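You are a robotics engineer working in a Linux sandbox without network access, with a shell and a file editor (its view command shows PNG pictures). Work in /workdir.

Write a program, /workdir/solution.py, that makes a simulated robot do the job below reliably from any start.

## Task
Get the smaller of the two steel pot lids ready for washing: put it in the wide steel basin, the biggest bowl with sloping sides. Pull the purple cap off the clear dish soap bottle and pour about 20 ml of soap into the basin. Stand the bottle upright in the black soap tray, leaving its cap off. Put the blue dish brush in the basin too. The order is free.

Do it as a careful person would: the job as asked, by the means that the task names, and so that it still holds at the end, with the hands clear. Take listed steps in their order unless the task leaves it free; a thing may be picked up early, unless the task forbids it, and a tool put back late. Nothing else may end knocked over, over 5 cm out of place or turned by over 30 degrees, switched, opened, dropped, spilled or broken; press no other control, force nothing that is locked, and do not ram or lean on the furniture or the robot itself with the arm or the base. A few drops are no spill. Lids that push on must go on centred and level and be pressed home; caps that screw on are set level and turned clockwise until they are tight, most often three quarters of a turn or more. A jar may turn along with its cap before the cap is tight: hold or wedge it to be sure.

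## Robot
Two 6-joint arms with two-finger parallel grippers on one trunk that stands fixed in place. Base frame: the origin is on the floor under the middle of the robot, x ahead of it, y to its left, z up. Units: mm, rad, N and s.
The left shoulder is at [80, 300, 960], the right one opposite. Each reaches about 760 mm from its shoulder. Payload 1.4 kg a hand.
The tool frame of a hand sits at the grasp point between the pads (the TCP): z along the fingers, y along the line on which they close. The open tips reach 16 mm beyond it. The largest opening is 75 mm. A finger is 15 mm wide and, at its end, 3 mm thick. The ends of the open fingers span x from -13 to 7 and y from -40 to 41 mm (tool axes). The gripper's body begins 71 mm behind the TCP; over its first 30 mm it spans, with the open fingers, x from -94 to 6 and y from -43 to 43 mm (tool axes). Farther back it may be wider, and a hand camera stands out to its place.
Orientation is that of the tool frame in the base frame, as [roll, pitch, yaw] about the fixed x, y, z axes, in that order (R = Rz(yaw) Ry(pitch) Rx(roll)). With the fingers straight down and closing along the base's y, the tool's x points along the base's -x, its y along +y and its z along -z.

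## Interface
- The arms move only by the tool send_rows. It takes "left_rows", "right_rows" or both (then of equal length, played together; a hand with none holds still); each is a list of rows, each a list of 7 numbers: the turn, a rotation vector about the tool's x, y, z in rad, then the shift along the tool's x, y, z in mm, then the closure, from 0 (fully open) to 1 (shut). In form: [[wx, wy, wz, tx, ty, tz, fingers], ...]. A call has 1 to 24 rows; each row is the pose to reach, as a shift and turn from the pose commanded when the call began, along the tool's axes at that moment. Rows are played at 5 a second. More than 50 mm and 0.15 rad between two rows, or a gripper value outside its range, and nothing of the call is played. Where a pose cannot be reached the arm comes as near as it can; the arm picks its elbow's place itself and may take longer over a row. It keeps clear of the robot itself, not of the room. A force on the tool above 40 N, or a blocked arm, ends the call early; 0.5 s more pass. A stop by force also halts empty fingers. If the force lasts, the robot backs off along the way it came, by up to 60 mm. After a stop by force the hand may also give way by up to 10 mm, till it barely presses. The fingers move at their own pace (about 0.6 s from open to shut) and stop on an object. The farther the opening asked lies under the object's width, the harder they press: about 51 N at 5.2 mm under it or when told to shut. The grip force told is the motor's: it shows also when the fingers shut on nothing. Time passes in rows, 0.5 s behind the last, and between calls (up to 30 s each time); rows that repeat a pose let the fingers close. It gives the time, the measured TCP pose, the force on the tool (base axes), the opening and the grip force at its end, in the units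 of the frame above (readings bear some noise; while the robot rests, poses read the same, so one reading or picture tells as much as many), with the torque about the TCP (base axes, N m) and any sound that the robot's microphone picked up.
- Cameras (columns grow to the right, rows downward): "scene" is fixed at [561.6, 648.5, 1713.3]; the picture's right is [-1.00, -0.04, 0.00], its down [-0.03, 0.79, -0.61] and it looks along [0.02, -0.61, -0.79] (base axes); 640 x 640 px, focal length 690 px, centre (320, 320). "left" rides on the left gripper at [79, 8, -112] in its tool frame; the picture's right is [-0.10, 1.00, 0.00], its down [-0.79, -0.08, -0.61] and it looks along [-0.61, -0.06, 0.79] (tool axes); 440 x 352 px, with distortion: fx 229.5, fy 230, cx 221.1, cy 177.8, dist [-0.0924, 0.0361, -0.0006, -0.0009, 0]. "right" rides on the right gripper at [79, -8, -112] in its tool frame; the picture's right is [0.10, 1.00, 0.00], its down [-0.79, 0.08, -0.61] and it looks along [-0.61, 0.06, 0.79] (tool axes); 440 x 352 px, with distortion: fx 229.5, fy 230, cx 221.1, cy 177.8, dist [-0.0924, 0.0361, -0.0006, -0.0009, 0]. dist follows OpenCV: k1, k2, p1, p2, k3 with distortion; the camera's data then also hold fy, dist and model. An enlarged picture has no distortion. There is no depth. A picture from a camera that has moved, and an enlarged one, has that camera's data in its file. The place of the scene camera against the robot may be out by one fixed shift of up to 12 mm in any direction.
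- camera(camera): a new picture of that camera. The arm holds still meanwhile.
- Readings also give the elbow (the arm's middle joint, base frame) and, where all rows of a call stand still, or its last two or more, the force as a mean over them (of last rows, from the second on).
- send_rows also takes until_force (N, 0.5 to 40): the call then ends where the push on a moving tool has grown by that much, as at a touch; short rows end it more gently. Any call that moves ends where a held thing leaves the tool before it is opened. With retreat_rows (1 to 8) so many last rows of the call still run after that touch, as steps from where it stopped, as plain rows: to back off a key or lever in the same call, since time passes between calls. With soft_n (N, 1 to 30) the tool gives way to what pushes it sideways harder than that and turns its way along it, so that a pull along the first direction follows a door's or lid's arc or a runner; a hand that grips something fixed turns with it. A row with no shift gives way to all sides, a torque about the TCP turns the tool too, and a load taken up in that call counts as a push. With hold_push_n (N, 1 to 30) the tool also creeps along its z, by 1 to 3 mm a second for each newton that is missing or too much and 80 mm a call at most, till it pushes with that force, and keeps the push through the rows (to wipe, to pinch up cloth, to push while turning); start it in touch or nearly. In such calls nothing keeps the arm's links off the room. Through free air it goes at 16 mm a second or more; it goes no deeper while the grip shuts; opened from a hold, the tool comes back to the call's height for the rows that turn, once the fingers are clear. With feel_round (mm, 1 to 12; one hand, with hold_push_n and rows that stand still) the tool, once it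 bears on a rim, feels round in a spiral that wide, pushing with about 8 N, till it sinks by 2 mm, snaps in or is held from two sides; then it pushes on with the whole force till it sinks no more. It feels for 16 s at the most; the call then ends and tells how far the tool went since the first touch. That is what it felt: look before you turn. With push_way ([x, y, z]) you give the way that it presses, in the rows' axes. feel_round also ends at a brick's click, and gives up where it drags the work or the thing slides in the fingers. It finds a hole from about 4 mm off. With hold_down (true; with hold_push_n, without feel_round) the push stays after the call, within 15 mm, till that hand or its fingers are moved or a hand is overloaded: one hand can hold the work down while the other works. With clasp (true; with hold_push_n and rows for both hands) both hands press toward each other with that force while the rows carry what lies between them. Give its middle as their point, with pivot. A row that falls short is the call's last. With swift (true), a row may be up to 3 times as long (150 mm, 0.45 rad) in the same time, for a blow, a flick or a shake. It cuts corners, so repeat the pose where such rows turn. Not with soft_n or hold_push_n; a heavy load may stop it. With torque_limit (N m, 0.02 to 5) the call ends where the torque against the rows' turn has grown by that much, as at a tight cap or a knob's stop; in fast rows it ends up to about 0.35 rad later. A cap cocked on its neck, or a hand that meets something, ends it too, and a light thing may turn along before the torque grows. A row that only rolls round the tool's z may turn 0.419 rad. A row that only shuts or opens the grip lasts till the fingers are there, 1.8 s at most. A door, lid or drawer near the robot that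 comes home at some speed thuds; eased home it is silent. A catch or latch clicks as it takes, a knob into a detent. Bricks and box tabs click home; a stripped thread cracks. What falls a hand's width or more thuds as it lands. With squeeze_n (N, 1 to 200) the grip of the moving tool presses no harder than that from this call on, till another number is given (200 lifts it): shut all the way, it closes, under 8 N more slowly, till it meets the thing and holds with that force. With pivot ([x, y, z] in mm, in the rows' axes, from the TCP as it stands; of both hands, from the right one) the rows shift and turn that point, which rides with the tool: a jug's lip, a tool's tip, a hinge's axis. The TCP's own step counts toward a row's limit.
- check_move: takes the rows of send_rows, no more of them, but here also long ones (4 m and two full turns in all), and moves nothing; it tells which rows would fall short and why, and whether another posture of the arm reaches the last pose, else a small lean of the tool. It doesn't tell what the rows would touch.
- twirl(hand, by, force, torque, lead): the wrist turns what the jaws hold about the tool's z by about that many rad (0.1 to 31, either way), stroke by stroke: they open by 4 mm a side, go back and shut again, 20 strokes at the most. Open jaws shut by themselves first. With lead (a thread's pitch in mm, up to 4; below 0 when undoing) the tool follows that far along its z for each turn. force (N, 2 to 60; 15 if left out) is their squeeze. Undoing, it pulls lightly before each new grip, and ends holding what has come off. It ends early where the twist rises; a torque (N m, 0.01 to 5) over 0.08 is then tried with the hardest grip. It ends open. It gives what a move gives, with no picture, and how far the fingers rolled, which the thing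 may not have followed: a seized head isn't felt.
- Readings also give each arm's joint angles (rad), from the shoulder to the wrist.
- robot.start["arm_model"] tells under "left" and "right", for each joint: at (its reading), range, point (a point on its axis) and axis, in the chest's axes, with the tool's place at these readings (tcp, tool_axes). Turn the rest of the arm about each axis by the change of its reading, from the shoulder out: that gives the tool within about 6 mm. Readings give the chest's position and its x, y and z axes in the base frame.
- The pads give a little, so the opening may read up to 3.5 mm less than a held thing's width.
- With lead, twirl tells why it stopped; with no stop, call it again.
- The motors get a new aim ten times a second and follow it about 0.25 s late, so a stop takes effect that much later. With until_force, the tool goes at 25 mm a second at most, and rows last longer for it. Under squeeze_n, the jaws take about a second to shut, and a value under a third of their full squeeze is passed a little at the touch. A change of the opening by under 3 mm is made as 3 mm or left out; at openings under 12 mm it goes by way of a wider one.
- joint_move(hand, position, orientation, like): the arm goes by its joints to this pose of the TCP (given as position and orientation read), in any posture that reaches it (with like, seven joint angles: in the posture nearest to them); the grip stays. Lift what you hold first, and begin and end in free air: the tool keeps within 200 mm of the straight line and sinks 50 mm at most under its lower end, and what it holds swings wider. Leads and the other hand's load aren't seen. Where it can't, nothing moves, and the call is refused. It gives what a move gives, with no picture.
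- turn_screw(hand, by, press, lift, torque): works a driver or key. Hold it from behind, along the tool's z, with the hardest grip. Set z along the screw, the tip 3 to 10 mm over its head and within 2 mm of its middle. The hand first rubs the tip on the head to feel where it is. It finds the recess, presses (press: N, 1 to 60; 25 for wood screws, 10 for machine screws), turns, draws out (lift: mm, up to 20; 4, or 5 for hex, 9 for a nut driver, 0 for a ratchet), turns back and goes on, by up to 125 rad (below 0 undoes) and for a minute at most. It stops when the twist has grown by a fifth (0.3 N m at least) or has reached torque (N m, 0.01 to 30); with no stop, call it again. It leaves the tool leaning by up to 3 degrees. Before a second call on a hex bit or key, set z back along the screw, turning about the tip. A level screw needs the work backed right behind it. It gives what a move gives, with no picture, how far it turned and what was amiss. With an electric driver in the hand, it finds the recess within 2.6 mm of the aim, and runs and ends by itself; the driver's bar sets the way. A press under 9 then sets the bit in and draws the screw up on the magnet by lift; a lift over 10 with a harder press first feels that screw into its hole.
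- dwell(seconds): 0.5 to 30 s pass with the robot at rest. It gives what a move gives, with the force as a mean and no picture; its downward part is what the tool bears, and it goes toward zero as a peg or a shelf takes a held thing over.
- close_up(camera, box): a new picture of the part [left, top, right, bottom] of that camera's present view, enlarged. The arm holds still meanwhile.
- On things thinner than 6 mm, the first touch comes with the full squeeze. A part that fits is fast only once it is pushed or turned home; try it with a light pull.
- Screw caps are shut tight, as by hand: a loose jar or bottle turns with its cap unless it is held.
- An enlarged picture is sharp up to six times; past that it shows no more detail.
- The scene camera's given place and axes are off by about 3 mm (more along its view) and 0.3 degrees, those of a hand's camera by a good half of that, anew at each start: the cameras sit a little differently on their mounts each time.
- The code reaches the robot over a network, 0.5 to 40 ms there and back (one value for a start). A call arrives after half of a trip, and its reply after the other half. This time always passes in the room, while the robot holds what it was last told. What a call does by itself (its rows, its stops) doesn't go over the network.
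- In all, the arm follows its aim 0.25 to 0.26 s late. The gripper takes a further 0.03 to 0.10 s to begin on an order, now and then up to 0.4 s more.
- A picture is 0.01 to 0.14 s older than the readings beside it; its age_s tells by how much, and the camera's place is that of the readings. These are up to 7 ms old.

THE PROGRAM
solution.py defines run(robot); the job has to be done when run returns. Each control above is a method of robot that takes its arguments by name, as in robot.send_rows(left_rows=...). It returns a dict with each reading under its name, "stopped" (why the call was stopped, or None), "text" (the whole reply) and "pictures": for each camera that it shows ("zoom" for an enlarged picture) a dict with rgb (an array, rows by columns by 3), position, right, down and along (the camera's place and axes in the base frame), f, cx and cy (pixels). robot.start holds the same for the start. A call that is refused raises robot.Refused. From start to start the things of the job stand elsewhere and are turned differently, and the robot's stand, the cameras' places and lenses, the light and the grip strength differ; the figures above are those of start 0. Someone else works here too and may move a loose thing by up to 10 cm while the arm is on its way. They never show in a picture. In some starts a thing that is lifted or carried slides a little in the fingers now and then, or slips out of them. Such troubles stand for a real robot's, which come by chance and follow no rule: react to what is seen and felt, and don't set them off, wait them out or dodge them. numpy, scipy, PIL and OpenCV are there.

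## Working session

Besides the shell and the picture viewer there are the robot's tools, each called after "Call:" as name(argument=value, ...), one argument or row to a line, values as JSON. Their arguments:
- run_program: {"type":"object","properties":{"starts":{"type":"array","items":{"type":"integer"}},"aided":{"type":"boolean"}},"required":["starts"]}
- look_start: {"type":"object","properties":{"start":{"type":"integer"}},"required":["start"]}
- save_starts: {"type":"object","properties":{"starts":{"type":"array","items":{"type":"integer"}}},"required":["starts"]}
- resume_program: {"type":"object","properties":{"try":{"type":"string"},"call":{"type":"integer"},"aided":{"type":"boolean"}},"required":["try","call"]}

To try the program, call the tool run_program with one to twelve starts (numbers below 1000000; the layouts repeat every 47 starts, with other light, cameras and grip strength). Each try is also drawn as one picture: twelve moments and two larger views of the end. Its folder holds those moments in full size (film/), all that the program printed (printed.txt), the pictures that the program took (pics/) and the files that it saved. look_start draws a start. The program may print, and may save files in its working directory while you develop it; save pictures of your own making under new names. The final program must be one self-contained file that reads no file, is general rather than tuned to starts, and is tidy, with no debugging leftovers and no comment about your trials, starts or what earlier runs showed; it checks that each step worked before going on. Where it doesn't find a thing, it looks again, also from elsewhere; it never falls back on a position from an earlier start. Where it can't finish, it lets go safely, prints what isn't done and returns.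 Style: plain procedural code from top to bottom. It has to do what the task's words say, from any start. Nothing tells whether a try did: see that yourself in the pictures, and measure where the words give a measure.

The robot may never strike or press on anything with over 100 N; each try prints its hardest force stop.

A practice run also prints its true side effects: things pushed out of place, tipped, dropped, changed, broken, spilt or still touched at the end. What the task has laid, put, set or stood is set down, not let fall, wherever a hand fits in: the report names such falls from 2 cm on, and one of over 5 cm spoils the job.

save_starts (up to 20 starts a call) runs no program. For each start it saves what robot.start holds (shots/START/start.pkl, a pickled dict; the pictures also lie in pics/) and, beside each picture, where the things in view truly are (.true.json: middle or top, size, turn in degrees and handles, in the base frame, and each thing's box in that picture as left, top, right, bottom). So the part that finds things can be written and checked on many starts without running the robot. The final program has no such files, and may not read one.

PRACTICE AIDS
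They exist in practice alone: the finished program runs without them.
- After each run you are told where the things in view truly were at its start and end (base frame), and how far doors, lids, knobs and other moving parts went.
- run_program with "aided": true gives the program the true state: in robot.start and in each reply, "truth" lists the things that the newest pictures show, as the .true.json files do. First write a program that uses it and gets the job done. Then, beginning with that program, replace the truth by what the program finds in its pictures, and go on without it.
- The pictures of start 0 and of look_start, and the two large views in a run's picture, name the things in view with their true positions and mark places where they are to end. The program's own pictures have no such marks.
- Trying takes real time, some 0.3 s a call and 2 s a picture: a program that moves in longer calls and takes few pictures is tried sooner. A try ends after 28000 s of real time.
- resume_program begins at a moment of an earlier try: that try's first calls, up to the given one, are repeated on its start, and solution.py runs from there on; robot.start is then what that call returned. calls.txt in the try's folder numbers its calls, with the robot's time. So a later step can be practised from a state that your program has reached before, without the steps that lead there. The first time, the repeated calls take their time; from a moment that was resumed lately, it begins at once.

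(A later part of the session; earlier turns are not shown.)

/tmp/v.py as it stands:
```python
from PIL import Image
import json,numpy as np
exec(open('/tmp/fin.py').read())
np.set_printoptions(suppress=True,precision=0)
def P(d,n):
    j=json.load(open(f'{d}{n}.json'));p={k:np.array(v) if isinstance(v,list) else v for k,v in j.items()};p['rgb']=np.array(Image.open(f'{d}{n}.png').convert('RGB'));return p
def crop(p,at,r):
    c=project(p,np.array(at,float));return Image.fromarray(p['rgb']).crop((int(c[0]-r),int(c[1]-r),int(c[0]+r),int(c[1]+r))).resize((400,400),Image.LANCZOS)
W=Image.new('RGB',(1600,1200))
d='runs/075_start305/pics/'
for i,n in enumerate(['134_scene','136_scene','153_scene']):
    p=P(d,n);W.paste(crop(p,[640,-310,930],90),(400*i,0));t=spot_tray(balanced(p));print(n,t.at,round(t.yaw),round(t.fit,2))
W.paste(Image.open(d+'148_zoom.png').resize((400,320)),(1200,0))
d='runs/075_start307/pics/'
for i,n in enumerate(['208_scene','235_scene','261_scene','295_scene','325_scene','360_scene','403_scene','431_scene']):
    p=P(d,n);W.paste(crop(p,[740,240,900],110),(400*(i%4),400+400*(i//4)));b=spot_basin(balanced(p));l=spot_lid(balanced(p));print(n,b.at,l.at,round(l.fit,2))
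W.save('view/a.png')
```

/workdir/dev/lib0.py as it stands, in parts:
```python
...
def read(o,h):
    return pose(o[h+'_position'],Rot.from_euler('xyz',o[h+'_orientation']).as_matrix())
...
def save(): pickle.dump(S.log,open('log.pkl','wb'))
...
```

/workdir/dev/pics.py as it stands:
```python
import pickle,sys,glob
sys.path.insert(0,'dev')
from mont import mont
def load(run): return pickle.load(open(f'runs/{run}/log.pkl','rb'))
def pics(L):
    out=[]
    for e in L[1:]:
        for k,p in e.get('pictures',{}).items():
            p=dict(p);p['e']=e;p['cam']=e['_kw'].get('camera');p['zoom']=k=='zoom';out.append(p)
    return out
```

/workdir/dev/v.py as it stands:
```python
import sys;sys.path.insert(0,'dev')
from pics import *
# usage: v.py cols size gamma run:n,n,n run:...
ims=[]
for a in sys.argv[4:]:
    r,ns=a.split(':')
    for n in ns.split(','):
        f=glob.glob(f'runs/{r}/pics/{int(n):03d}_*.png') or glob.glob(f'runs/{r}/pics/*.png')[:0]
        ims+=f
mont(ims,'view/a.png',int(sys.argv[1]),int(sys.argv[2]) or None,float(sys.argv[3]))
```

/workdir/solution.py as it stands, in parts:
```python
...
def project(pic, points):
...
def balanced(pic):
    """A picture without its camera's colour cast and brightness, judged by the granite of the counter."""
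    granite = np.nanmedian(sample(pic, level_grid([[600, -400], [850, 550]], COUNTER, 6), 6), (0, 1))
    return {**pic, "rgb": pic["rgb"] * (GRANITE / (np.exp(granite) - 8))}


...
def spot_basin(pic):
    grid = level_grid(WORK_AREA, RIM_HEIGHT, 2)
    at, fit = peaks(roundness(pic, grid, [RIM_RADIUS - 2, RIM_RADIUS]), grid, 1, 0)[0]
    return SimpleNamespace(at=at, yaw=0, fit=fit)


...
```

Call:
run_program(
  starts=[352,354,310,311,312,313,314,315,316,317],
  aided=false,
)

```text
start 352: the program ran to its end; ended at 446 s after 280 calls; force stops 0; side effects: none; picture: runs/077_start352/film.png
truly, at the start (base frame, mm): small steel lid middle [773.0, 299.0, 887.0], turned -168.0 degrees; steel basin middle [690.0, 60.0, 905.0], turned -180.0 degrees; dish soap bottle middle [650.0, -120.0, 942.0], turned 180.0 degrees; black soap tray top [670.0, -320.0, 863.0], turned 180.0 degrees; dish brush middle [670.0, -180.0, 880.0], turned -180.0 degrees; soap tray middle [675.0, -319.0, 877.0], turned 180.0 degrees; scouring pad middle [696.0, -329.0, 870.0]; bottle cap middle [650.0, -120.0, 1015.0], turned 180.0 degrees
truly, at the end (base frame, mm): small steel lid middle [675.0, 60.0, 895.0], turned 172.0 degrees; steel basin middle [679.0, 60.0, 905.0], turned 177.0 degrees; dish soap bottle middle [609.0, -347.0, 945.0], turned -148.0 degrees; black soap tray top [670.0, -320.0, 863.0], turned -180.0 degrees; dish brush middle [654.0, 102.0, 933.0], turned -17.0 degrees; bottle cap middle [619.0, 395.0, 872.0], turned -17.0 degrees; soap tray middle [675.0, -320.0, 877.0], turned -180.0 degrees; scouring pad middle [696.0, -329.0, 870.0]
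truly, parts that move: kitchen scale tare button slides from 0 (shut) to 2 (open) mm: -0 at the start, -0 to -0 on the way, -0 at the end; top drawer slides from 0 (shut) to 515 (open) mm: -0 at the start, -0 to -0 on the way, -0 at the end; second drawer slides from 0 (shut) to 515 (open) mm: 0 at the start, 0 to 0 on the way, 0 at the end; kettle switch turns from 0 (shut) to 14 (open) degrees: 0 at the start, 0 to 0 on the way, 0 at the end; right low cupboard door turns from 0 (shut) to 108 (open) degrees: 0 at the start, 0 to 0 on the way, 0 at the end
About 22 ml of soap are in the basin.

start 354: the program ran to its end; ended at 421 s after 254 calls; force stops 0; side effects: none; picture: runs/077_start354/film.png
truly, at the start (base frame, mm): small steel lid middle [785.0, 341.0, 887.0], turned 4.0 degrees; steel basin middle [690.0, 110.0, 905.0], turned -180.0 degrees; dish soap bottle middle [628.0, -64.0, 942.0], turned -167.0 degrees; black soap tray top [670.0, -270.0, 863.0], turned 180.0 degrees; dish brush middle [670.0, -130.0, 880.0], turned -180.0 degrees; soap tray middle [675.0, -269.0, 877.0], turned 180.0 degrees; scouring pad middle [696.0, -279.0, 870.0]; bottle cap middle [628.0, -64.0, 1015.0], turned -167.0 degrees; kitchen scale tare button middle [614.0, 675.0, 879.0], slid to -0.0 (shut 0.0, open 2.0)
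truly, at the end (base frame, mm): small steel lid middle [690.0, 110.0, 895.0], turned -10.0 degrees; steel basin middle [694.0, 111.0, 905.0], turned 178.0 degrees; dish soap bottle middle [607.0, -272.0, 945.0], turned -140.0 degrees; black soap tray top [670.0, -270.0, 863.0], turned 180.0 degrees; dish brush middle [669.0, 147.0, 933.0], turned -14.0 degrees; bottle cap middle [636.0, 447.0, 872.0], turned -7.0 degrees; soap tray middle [675.0, -269.0, 877.0], turned 180.0 degrees; scouring pad middle [696.0, -279.0, 870.0]
truly, parts that move: kitchen scale tare button slides from 0 (shut) to 2 (open) mm: -0 at the start, -0 to -0 on the way, -0 at the end; top drawer slides from 0 (shut) to 515 (open) mm: -0 at the start, -0 to -0 on the way, -0 at the end; second drawer slides from 0 (shut) to 515 (open) mm: 0 at the start, 0 to 0 on the way, 0 at the end; kettle switch turns from 0 (shut) to 14 (open) degrees: 0 at the start, 0 to 0 on the way, 0 at the end; right low cupboard door turns from 0 (shut) to 108 (open) degrees: 0 at the start, 0 to 0 on the way, 0 at the end
About 17 ml of soap are in the basin.

start 310: the program ran to its end; ended at 370 s after 219 calls; force stops 0; side effects: none; picture: runs/077_start310/film.png
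truly, at the start (base frame, mm): small steel lid middle [699.0, 423.0, 887.0], turned 89.0 degrees; steel basin middle [690.0, 110.0, 905.0], turned -180.0 degrees; dish soap bottle middle [657.0, -60.0, 942.0], turned 15.0 degrees; black soap tray top [670.0, -270.0, 863.0], turned 180.0 degrees; dish brush middle [670.0, -130.0, 880.0], turned -180.0 degrees; soap tray middle [675.0, -269.0, 877.0], turned 180.0 degrees; scouring pad middle [696.0, -279.0, 870.0]; kitchen scale tare button middle [614.0, 675.0, 879.0], slid to -0.0 (shut 0.0, open 2.0); bottle cap middle [657.0, -60.0, 1015.0], turned 15.0 degrees; kitchen scale middle [700.0, 730.0, 869.0], turned -90.0 degrees
truly, at the end (base frame, mm): small steel lid middle [687.0, 113.0, 895.0], turned 61.0 degrees; steel basin middle [690.0, 110.0, 905.0], turned 180.0 degrees; dish soap bottle middle [590.0, -294.0, 945.0], turned 37.0 degrees; black soap tray top [670.0, -270.0, 863.0], turned 180.0 degrees; dish brush middle [665.0, 153.0, 934.0], turned -17.0 degrees; soap tray middle [675.0, -269.0, 877.0], turned 180.0 degrees; bottle cap middle [627.0, 538.0, 872.0], turned 179.0 degrees; scouring pad middle [696.0, -279.0, 870.0]
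truly, parts that move: kitchen scale tare button slides from 0 (shut) to 2 (open) mm: -0 at the start, -0 to -0 on the way, -0 at the end; top drawer slides from 0 (shut) to 515 (open) mm: -0 at the start, -0 to -0 on the way, -0 at the end; second drawer slides from 0 (shut) to 515 (open) mm: 0 at the start, 0 to 0 on the way, 0 at the end; right low cupboard door turns from 0 (shut) to 108 (open) degrees: 0 at the start, 0 to 0 on the way, 0 at the end; kettle switch turns from 0 (shut) to 14 (open) degrees: 0 at the start, 0 to 0 on the way, 0 at the end
About 19 ml of soap are in the basin.

start 311: the program ran to its end; ended at 369 s after 223 calls; force stops 0; side effects: none; picture: runs/077_start311/film.png
truly, at the start (base frame, mm): small steel lid middle [679.0, 367.0, 887.0], turned 80.0 degrees; steel basin middle [640.0, 60.0, 905.0], turned -180.0 degrees; dish soap bottle middle [590.0, -108.0, 942.0], turned 0.0 degrees; black soap tray top [620.0, -320.0, 863.0], turned 180.0 degrees; dish brush middle [620.0, -180.0, 880.0], turned -180.0 degrees; soap tray middle [625.0, -319.0, 877.0], turned 180.0 degrees; scouring pad middle [646.0, -329.0, 870.0]; bottle cap middle [590.0, -108.0, 1015.0], turned 0.0 degrees; kitchen scale middle [650.0, 680.0, 869.0], turned -90.0 degrees; top drawer middle [779.0, -195.0, 724.0], slid to -0.0 (shut 0.0, open 515.0); steel tumbler middle [810.0, -450.0, 911.0], turned 180.0 degrees; small steel bowl middle [840.0, -225.0, 880.0], turned -180.0 degrees
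truly, at the end (base frame, mm): small steel lid middle [640.0, 57.0, 895.0], turned 49.0 degrees; steel basin middle [644.0, 55.0, 905.0], turned -178.0 degrees; dish soap bottle middle [553.0, -342.0, 945.0], turned 27.0 degrees; black soap tray top [620.0, -320.0, 863.0], turned -180.0 degrees; dish brush middle [626.0, 94.0, 932.0], turned -25.0 degrees; bottle cap middle [578.0, 441.0, 872.0], turned 168.0 degrees; soap tray middle [625.0, -320.0, 877.0], turned -180.0 degrees; scouring pad middle [646.0, -329.0, 870.0]
truly, parts that move: top drawer slides from 0 (shut) to 515 (open) mm: -0 at the start, -0 to -0 on the way, -0 at the end; second drawer slides from 0 (shut) to 515 (open) mm: 0 at the start, 0 to 0 on the way, 0 at the end; kettle switch turns from 0 (shut) to 14 (open) degrees: 0 at the start, 0 to 0 on the way, 0 at the end; right low cupboard door turns from 0 (shut) to 108 (open) degrees: 0 at the start, 0 to 0 on the way, 0 at the end
About 17 ml of soap are in the basin.

start 312: the program ran to its end; ended at 398 s after 220 calls; force stops 0; side effects: none; picture: runs/077_start312/film.png
truly, at the start (base frame, mm): small steel lid middle [727.0, 367.0, 887.0], turned -34.0 degrees; steel basin middle [690.0, 110.0, 905.0], turned -180.0 degrees; dish soap bottle middle [623.0, -60.0, 942.0], turned -18.0 degrees; black soap tray top [670.0, -270.0, 863.0], turned 180.0 degrees; dish brush middle [670.0, -130.0, 880.0], turned -180.0 degrees; soap tray middle [675.0, -269.0, 877.0], turned 180.0 degrees; scouring pad middle [696.0, -279.0, 870.0]; bottle cap middle [623.0, -60.0, 1015.0], turned -18.0 degrees
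truly, at the end (base frame, mm): small steel lid middle [689.0, 112.0, 895.0], turned -56.0 degrees; steel basin middle [692.0, 110.0, 905.0], turned 179.0 degrees; dish soap bottle middle [603.0, -292.0, 945.0], turned 41.0 degrees; black soap tray top [670.0, -270.0, 863.0], turned -180.0 degrees; dish brush middle [669.0, 152.0, 934.0], turned -16.0 degrees; bottle cap middle [635.0, 478.0, 872.0], turned -178.0 degrees; soap tray middle [675.0, -269.0, 877.0], turned -180.0 degrees; scouring pad middle [696.0, -279.0, 870.0]
truly, parts that move: top drawer slides from 0 (shut) to 515 (open) mm: -0 at the start, -0 to -0 on the way, -0 at the end; second drawer slides from 0 (shut) to 515 (open) mm: 0 at the start, 0 to 0 on the way, 0 at the end; right low cupboard door turns from 0 (shut) to 108 (open) degrees: 0 at the start, 0 to 0 on the way, 0 at the end
About 20 ml of soap are in the basin.

start 313: the program ran to its end; ended at 357 s after 204 calls; force stops 0; side effects: none; picture: runs/077_start313/film.png
truly, at the start (base frame, mm): small steel lid middle [631.0, 392.0, 887.0], turned 110.0 degrees; steel basin middle [690.0, 110.0, 905.0], turned -180.0 degrees; dish soap bottle middle [696.0, -60.0, 942.0], turned 171.0 degrees; black soap tray top [670.0, -270.0, 863.0], turned 180.0 degrees; dish brush middle [670.0, -130.0, 880.0], turned -180.0 degrees; soap tray middle [675.0, -269.0, 877.0], turned 180.0 degrees; scouring pad middle [696.0, -279.0, 870.0]; kitchen scale tare button middle [614.0, 675.0, 879.0], slid to -0.0 (shut 0.0, open 2.0); bottle cap middle [696.0, -60.0, 1015.0], turned 171.0 degrees; kitchen scale middle [700.0, 730.0, 869.0], turned -90.0 degrees
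truly, at the end (base frame, mm): small steel lid middle [687.0, 111.0, 895.0], turned 84.0 degrees; steel basin middle [691.0, 110.0, 905.0], turned 180.0 degrees; dish soap bottle middle [603.0, -289.0, 945.0], turned -146.0 degrees; black soap tray top [670.0, -270.0, 863.0], turned -180.0 degrees; dish brush middle [665.0, 154.0, 934.0], turned -16.0 degrees; soap tray middle [675.0, -270.0, 877.0], turned -180.0 degrees; bottle cap middle [623.0, 535.0, 872.0], turned 1.0 degrees; scouring pad middle [696.0, -279.0, 870.0]
truly, parts that move: kitchen scale tare button slides from 0 (shut) to 2 (open) mm: -0 at the start, -0 to -0 on the way, -0 at the end; top drawer slides from 0 (shut) to 515 (open) mm: -0 at the start, -0 to -0 on the way, -0 at the end; second drawer slides from 0 (shut) to 515 (open) mm: 0 at the start, 0 to 0 on the way, 0 at the end; right low cupboard door turns from 0 (shut) to 108 (open) degrees: 0 at the start, 0 to 0 on the way, 0 at the end
About 18 ml of soap are in the basin.

start 314: the program ran to its end; ended at 359 s after 226 calls; force stops 0; side effects: none; picture: runs/077_start314/film.png
truly, at the start (base frame, mm): small steel lid middle [673.0, 438.0, 887.0], turned 127.0 degrees; steel basin middle [690.0, 160.0, 905.0], turned -180.0 degrees; dish soap bottle middle [650.0, -20.0, 942.0], turned 180.0 degrees; black soap tray top [670.0, -220.0, 863.0], turned 180.0 degrees; dish brush middle [670.0, -80.0, 880.0], turned -180.0 degrees; soap tray middle [675.0, -219.0, 877.0], turned 180.0 degrees; scouring pad middle [696.0, -229.0, 870.0]; kitchen scale tare button middle [614.0, 725.0, 879.0], slid to -0.0 (shut 0.0, open 2.0); bottle cap middle [650.0, -20.0, 1015.0], turned 180.0 degrees
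truly, at the end (base frame, mm): small steel lid middle [683.0, 161.0, 895.0], turned 107.0 degrees; steel basin middle [687.0, 163.0, 905.0], turned 178.0 degrees; dish soap bottle middle [617.0, -241.0, 945.0], turned -150.0 degrees; black soap tray top [670.0, -220.0, 863.0], turned -180.0 degrees; dish brush middle [660.0, 205.0, 934.0], turned -11.0 degrees; soap tray middle [675.0, -220.0, 877.0], turned -180.0 degrees; scouring pad middle [696.0, -229.0, 870.0]; bottle cap middle [629.0, 559.0, 872.0], turned 10.0 degrees
truly, parts that move: kitchen scale tare button slides from 0 (shut) to 2 (open) mm: -0 at the start, -0 to -0 on the way, -0 at the end; top drawer slides from 0 (shut) to 515 (open) mm: -0 at the start, -0 to -0 on the way, -0 at the end; second drawer slides from 0 (shut) to 515 (open) mm: 0 at the start, 0 to 0 on the way, 0 at the end; right low cupboard door turns from 0 (shut) to 108 (open) degrees: 0 at the start, 0 to 0 on the way, 0 at the end; kettle switch turns from 0 (shut) to 14 (open) degrees: 0 at the start, 0 to 0 on the way, 0 at the end
About 18 ml of soap are in the basin.
Mishap: stopped in row 5 (left hand): the held thing left the tool; the commanded pose is now the measured one

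start 315: the program ran to its end; ended at 366 s after 217 calls; force stops 0; side effects: none; picture: runs/077_start315/film.png
truly, at the start (base frame, mm): small steel lid middle [657.0, 422.0, 887.0], turned -110.0 degrees; steel basin middle [690.0, 60.0, 905.0], turned -180.0 degrees; dish soap bottle middle [708.0, -114.0, 942.0], turned -167.0 degrees; black soap tray top [670.0, -320.0, 863.0], turned 180.0 degrees; dish brush middle [670.0, -180.0, 880.0], turned -180.0 degrees; soap tray middle [675.0, -319.0, 877.0], turned 180.0 degrees; scouring pad middle [696.0, -329.0, 870.0]; bottle cap middle [708.0, -114.0, 1015.0], turned -167.0 degrees; kitchen scale middle [700.0, 680.0, 869.0], turned -90.0 degrees
truly, at the end (base frame, mm): small steel lid middle [689.0, 59.0, 895.0], turned -142.0 degrees; steel basin middle [693.0, 59.0, 905.0], turned 180.0 degrees; dish soap bottle middle [605.0, -333.0, 945.0], turned -145.0 degrees; black soap tray top [670.0, -320.0, 863.0], turned -180.0 degrees; dish brush middle [668.0, 104.0, 933.0], turned -18.0 degrees; bottle cap middle [636.0, 264.0, 872.0], turned -22.0 degrees; soap tray middle [675.0, -319.0, 877.0], turned -180.0 degrees; scouring pad middle [696.0, -329.0, 870.0]
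truly, parts that move: top drawer slides from 0 (shut) to 515 (open) mm: -0 at the start, -0 to -0 on the way, -0 at the end; second drawer slides from 0 (shut) to 515 (open) mm: 0 at the start, 0 to 0 on the way, 0 at the end; right low cupboard door turns from 0 (shut) to 108 (open) degrees: 0 at the start, 0 to 0 on the way, 0 at the end; kettle switch turns from 0 (shut) to 14 (open) degrees: 0 at the start, 0 to 0 on the way, 0 at the end
About 19 ml of soap are in the basin.

start 316: the program ran to its end; ended at 370 s after 222 calls; force stops 0; side effects: none; picture: runs/077_start316/film.png
truly, at the start (base frame, mm): small steel lid middle [621.0, 442.0, 887.0], turned -87.0 degrees; steel basin middle [690.0, 110.0, 905.0], turned -180.0 degrees; dish soap bottle middle [650.0, -70.0, 942.0], turned 180.0 degrees; black soap tray top [670.0, -270.0, 863.0], turned 180.0 degrees; dish brush middle [670.0, -130.0, 880.0], turned -180.0 degrees; soap tray middle [675.0, -269.0, 877.0], turned 180.0 degrees; scouring pad middle [696.0, -279.0, 870.0]; bottle cap middle [650.0, -70.0, 1015.0], turned 180.0 degrees; kitchen scale middle [700.0, 730.0, 869.0], turned -90.0 degrees
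truly, at the end (base frame, mm): small steel lid middle [690.0, 113.0, 896.0], turned -117.0 degrees; steel basin middle [694.0, 110.0, 905.0], turned 178.0 degrees; dish soap bottle middle [597.0, -284.0, 945.0], turned -150.0 degrees; black soap tray top [670.0, -270.0, 863.0], turned 180.0 degrees; dish brush middle [672.0, 141.0, 932.0], turned -16.0 degrees; bottle cap middle [630.0, 304.0, 872.0], turned -25.0 degrees; soap tray middle [675.0, -269.0, 877.0], turned 180.0 degrees; scouring pad middle [696.0, -279.0, 870.0]
truly, parts that move: top drawer slides from 0 (shut) to 515 (open) mm: -0 at the start, -0 to -0 on the way, -0 at the end; second drawer slides from 0 (shut) to 515 (open) mm: 0 at the start, 0 to 0 on the way, 0 at the end; right low cupboard door turns from 0 (shut) to 108 (open) degrees: 0 at the start, 0 to 0 on the way, 0 at the end; kettle switch turns from 0 (shut) to 14 (open) degrees: 0 at the start, 0 to 0 on the way, 0 at the end
About 18 ml of soap are in the basin.

start 317: the program ran to its end; ended at 332 s after 195 calls; force stops 0; side effects: none; picture: runs/077_start317/film.png
truly, at the start (base frame, mm): small steel lid middle [680.0, 432.0, 887.0], turned 114.0 degrees; steel basin middle [755.0, 154.0, 905.0], turned 83.0 degrees; dish soap bottle middle [655.0, -43.0, 942.0], turned 10.0 degrees; black soap tray top [720.0, -270.0, 863.0], turned 180.0 degrees; dish brush middle [720.0, -130.0, 880.0], turned -180.0 degrees; soap tray middle [725.0, -269.0, 877.0], turned 180.0 degrees; scouring pad middle [746.0, -279.0, 870.0]; kitchen scale tare button middle [664.0, 675.0, 879.0], slid to -0.0 (shut 0.0, open 2.0); bottle cap middle [655.0, -43.0, 1015.0], turned 10.0 degrees
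truly, at the end (base frame, mm): small steel lid middle [751.0, 157.0, 895.0], turned 89.0 degrees; steel basin middle [754.0, 155.0, 905.0], turned 83.0 degrees; dish soap bottle middle [659.0, -300.0, 945.0], turned 37.0 degrees; black soap tray top [720.0, -270.0, 863.0], turned -180.0 degrees; dish brush middle [729.0, 191.0, 933.0], turned -14.0 degrees; soap tray middle [725.0, -270.0, 877.0], turned -180.0 degrees; scouring pad middle [746.0, -279.0, 870.0]
truly, parts that move: kitchen scale tare button slides from 0 (shut) to 2 (open) mm: -0 at the start, -0 to -0 on the way, -0 at the end; top drawer slides from 0 (shut) to 515 (open) mm: -0 at the start, -0 to -0 on the way, -0 at the end; kettle switch turns from 0 (shut) to 14 (open) degrees: 0 at the start, 0 to 0 on the way, 0 at the end; right low cupboard door turns from 0 (shut) to 108 (open) degrees: 0 at the start, 0 to 0 on the way, 0 at the end; second drawer slides from 0 (shut) to 515 (open) mm: 0 at the start, 0 to 0 on the way, 0 at the end
About 21 ml of soap are in the basin.
```

```bash
cd /workdir; cmp solution.py runs/077_start317/solution.py && echo same; cat > /tmp/v3.py <<'E'
exec(open('/tmp/v.py').read().split("W=Image")[0])
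import glob
from PIL import ImageDraw
W=Image.new('RGB',(2000,1200))
S=[352,354,310,311,312,313,314,315,316,317]
for i,s in enumerate(S):
    d=f'runs/077_start{s}/pics/';n=sorted(glob.glob(d+'*_scene.png'))[-1].split('/')[-1][:-4]
    p=P(d,n);b=spot_basin(balanced(p)).at
    c=project(p,b+[-30,-110,-30]);r=235
    im=Image.fromarray(p['rgb']).crop((int(c[0]-r),int(c[1]-r),int(c[0]+r),int(c[1]+r))).resize((400,400),Image.LANCZOS)
    ImageDraw.Draw(im).text((5,5),str(s),fill=(255,255,0));W.paste(im,(400*(i%5),400*(i//5)))
d='runs/077_start314/pics/';sc=sorted(glob.glob(d+'*_scene.png'));print([x.split('/')[-1][:3] for x in sc])
for i,n in enumerate(sc[-12:-8]): W.paste(crop(P(d,n.split('/')[-1][:-4]),[680,300,900],170),(400*i,800))
d='runs/077_start317/pics/';W.paste(Image.open(sorted(glob.glob(d+'*_scene.png'))[-1]).resize((400,400),Image.LANCZOS),(1600,800))
W.save('view/a.png')
E
python3 /tmp/v3.py; ls runs/077_start314/pics | grep png | sed 's/.png//;s/_scene/s/;s/_zoom/z/' | tr '\n' ' '
```

```text
same
['000', '007', '008', '009', '010', '025', '063', '076', '091', '102', '104', '121', '124', '126', '153', '156', '182', '196', '200', '201', '240', '254', '255']
000_left 000_right 000s 007s 008s 009s 010s 013z 014z 018z 020z 025s 034z 037z 063s 070z 071z 076s 084z 085z 091s 099z 100z 102s 104s 117z 121s 124s 126s 128z 129z 131z 133z 135z 138z 140z 148z 153s 154z 156s 158z 159z 161z 163z 165z 167z 170z 175z 178z 182s 196s 197z 200s 201s 204z 206z 209z 211z 225z 228z 240s 254s 255s 
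```

View /workdir/view/a.png

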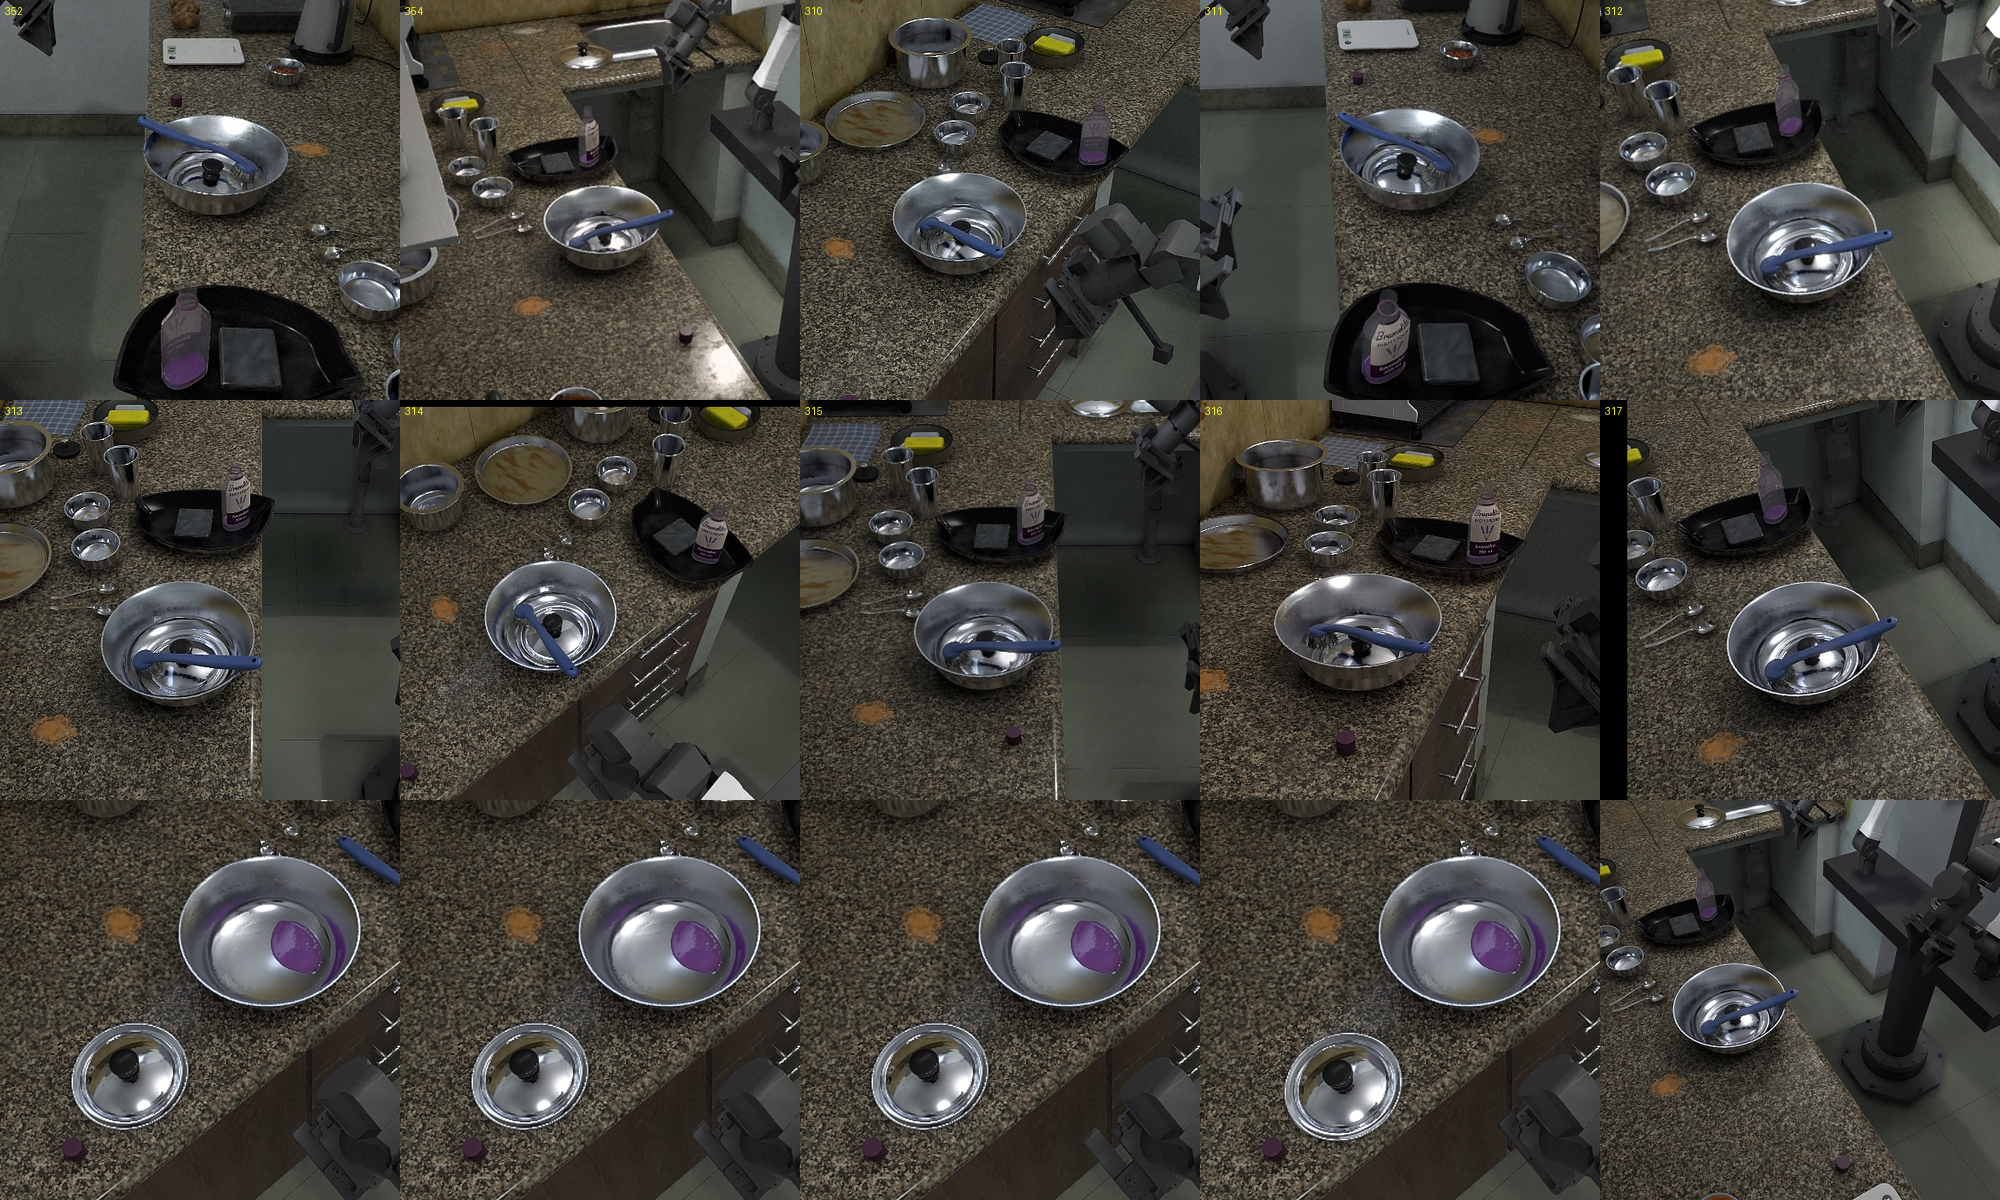

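```bash
cd /workdir && python3 - <<'E'
import ast,re
s=open('solution.py').read();t=ast.parse(s)
defs=[n.name for n in t.body if isinstance(n,(ast.FunctionDef,ast.ClassDef))]+[x.id for n in t.body if isinstance(n,ast.Assign) for tt in n.targets for x in ast.walk(tt) if isinstance(x,ast.Name)]
used={x.id for x in ast.walk(t) if isinstance(x,ast.Name) and isinstance(x.ctx,ast.Load)}
print('unused top-level:',[d for d in defs if d not in used])
for f in [n for n in t.body if isinstance(n,ast.FunctionDef)]:
    st={x.id for x in ast.walk(f) if isinstance(x,ast.Name) and isinstance(x.ctx,ast.Store)};ld={x.id for x in ast.walk(f) if isinstance(x,ast.Name) and isinstance(x.ctx,ast.Load)}
    if st-ld-{'_'}: print(f.name,st-ld-{'_'})
E
grep -n -i -E "open\(|pickle|truth|dbg|trial|start [0-9]|earlier run|imwrite|\.save" solution.py; grep -n "print(" solution.py | cut -c1-110
```

```text
unused top-level: ['run']
376:def footprint(part, found):
419:    floor, taken = footprint(0.77 * TRAY[0], tray), footprint(PAD[0], pad)
843:        print("The cap has fallen from the hand.")
918:            print(f"About {soap.poured:.0f} ml of soap are in the basin.")
1178:            print("Mishap:", trouble)
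1209:            print("Not done:", task)
```

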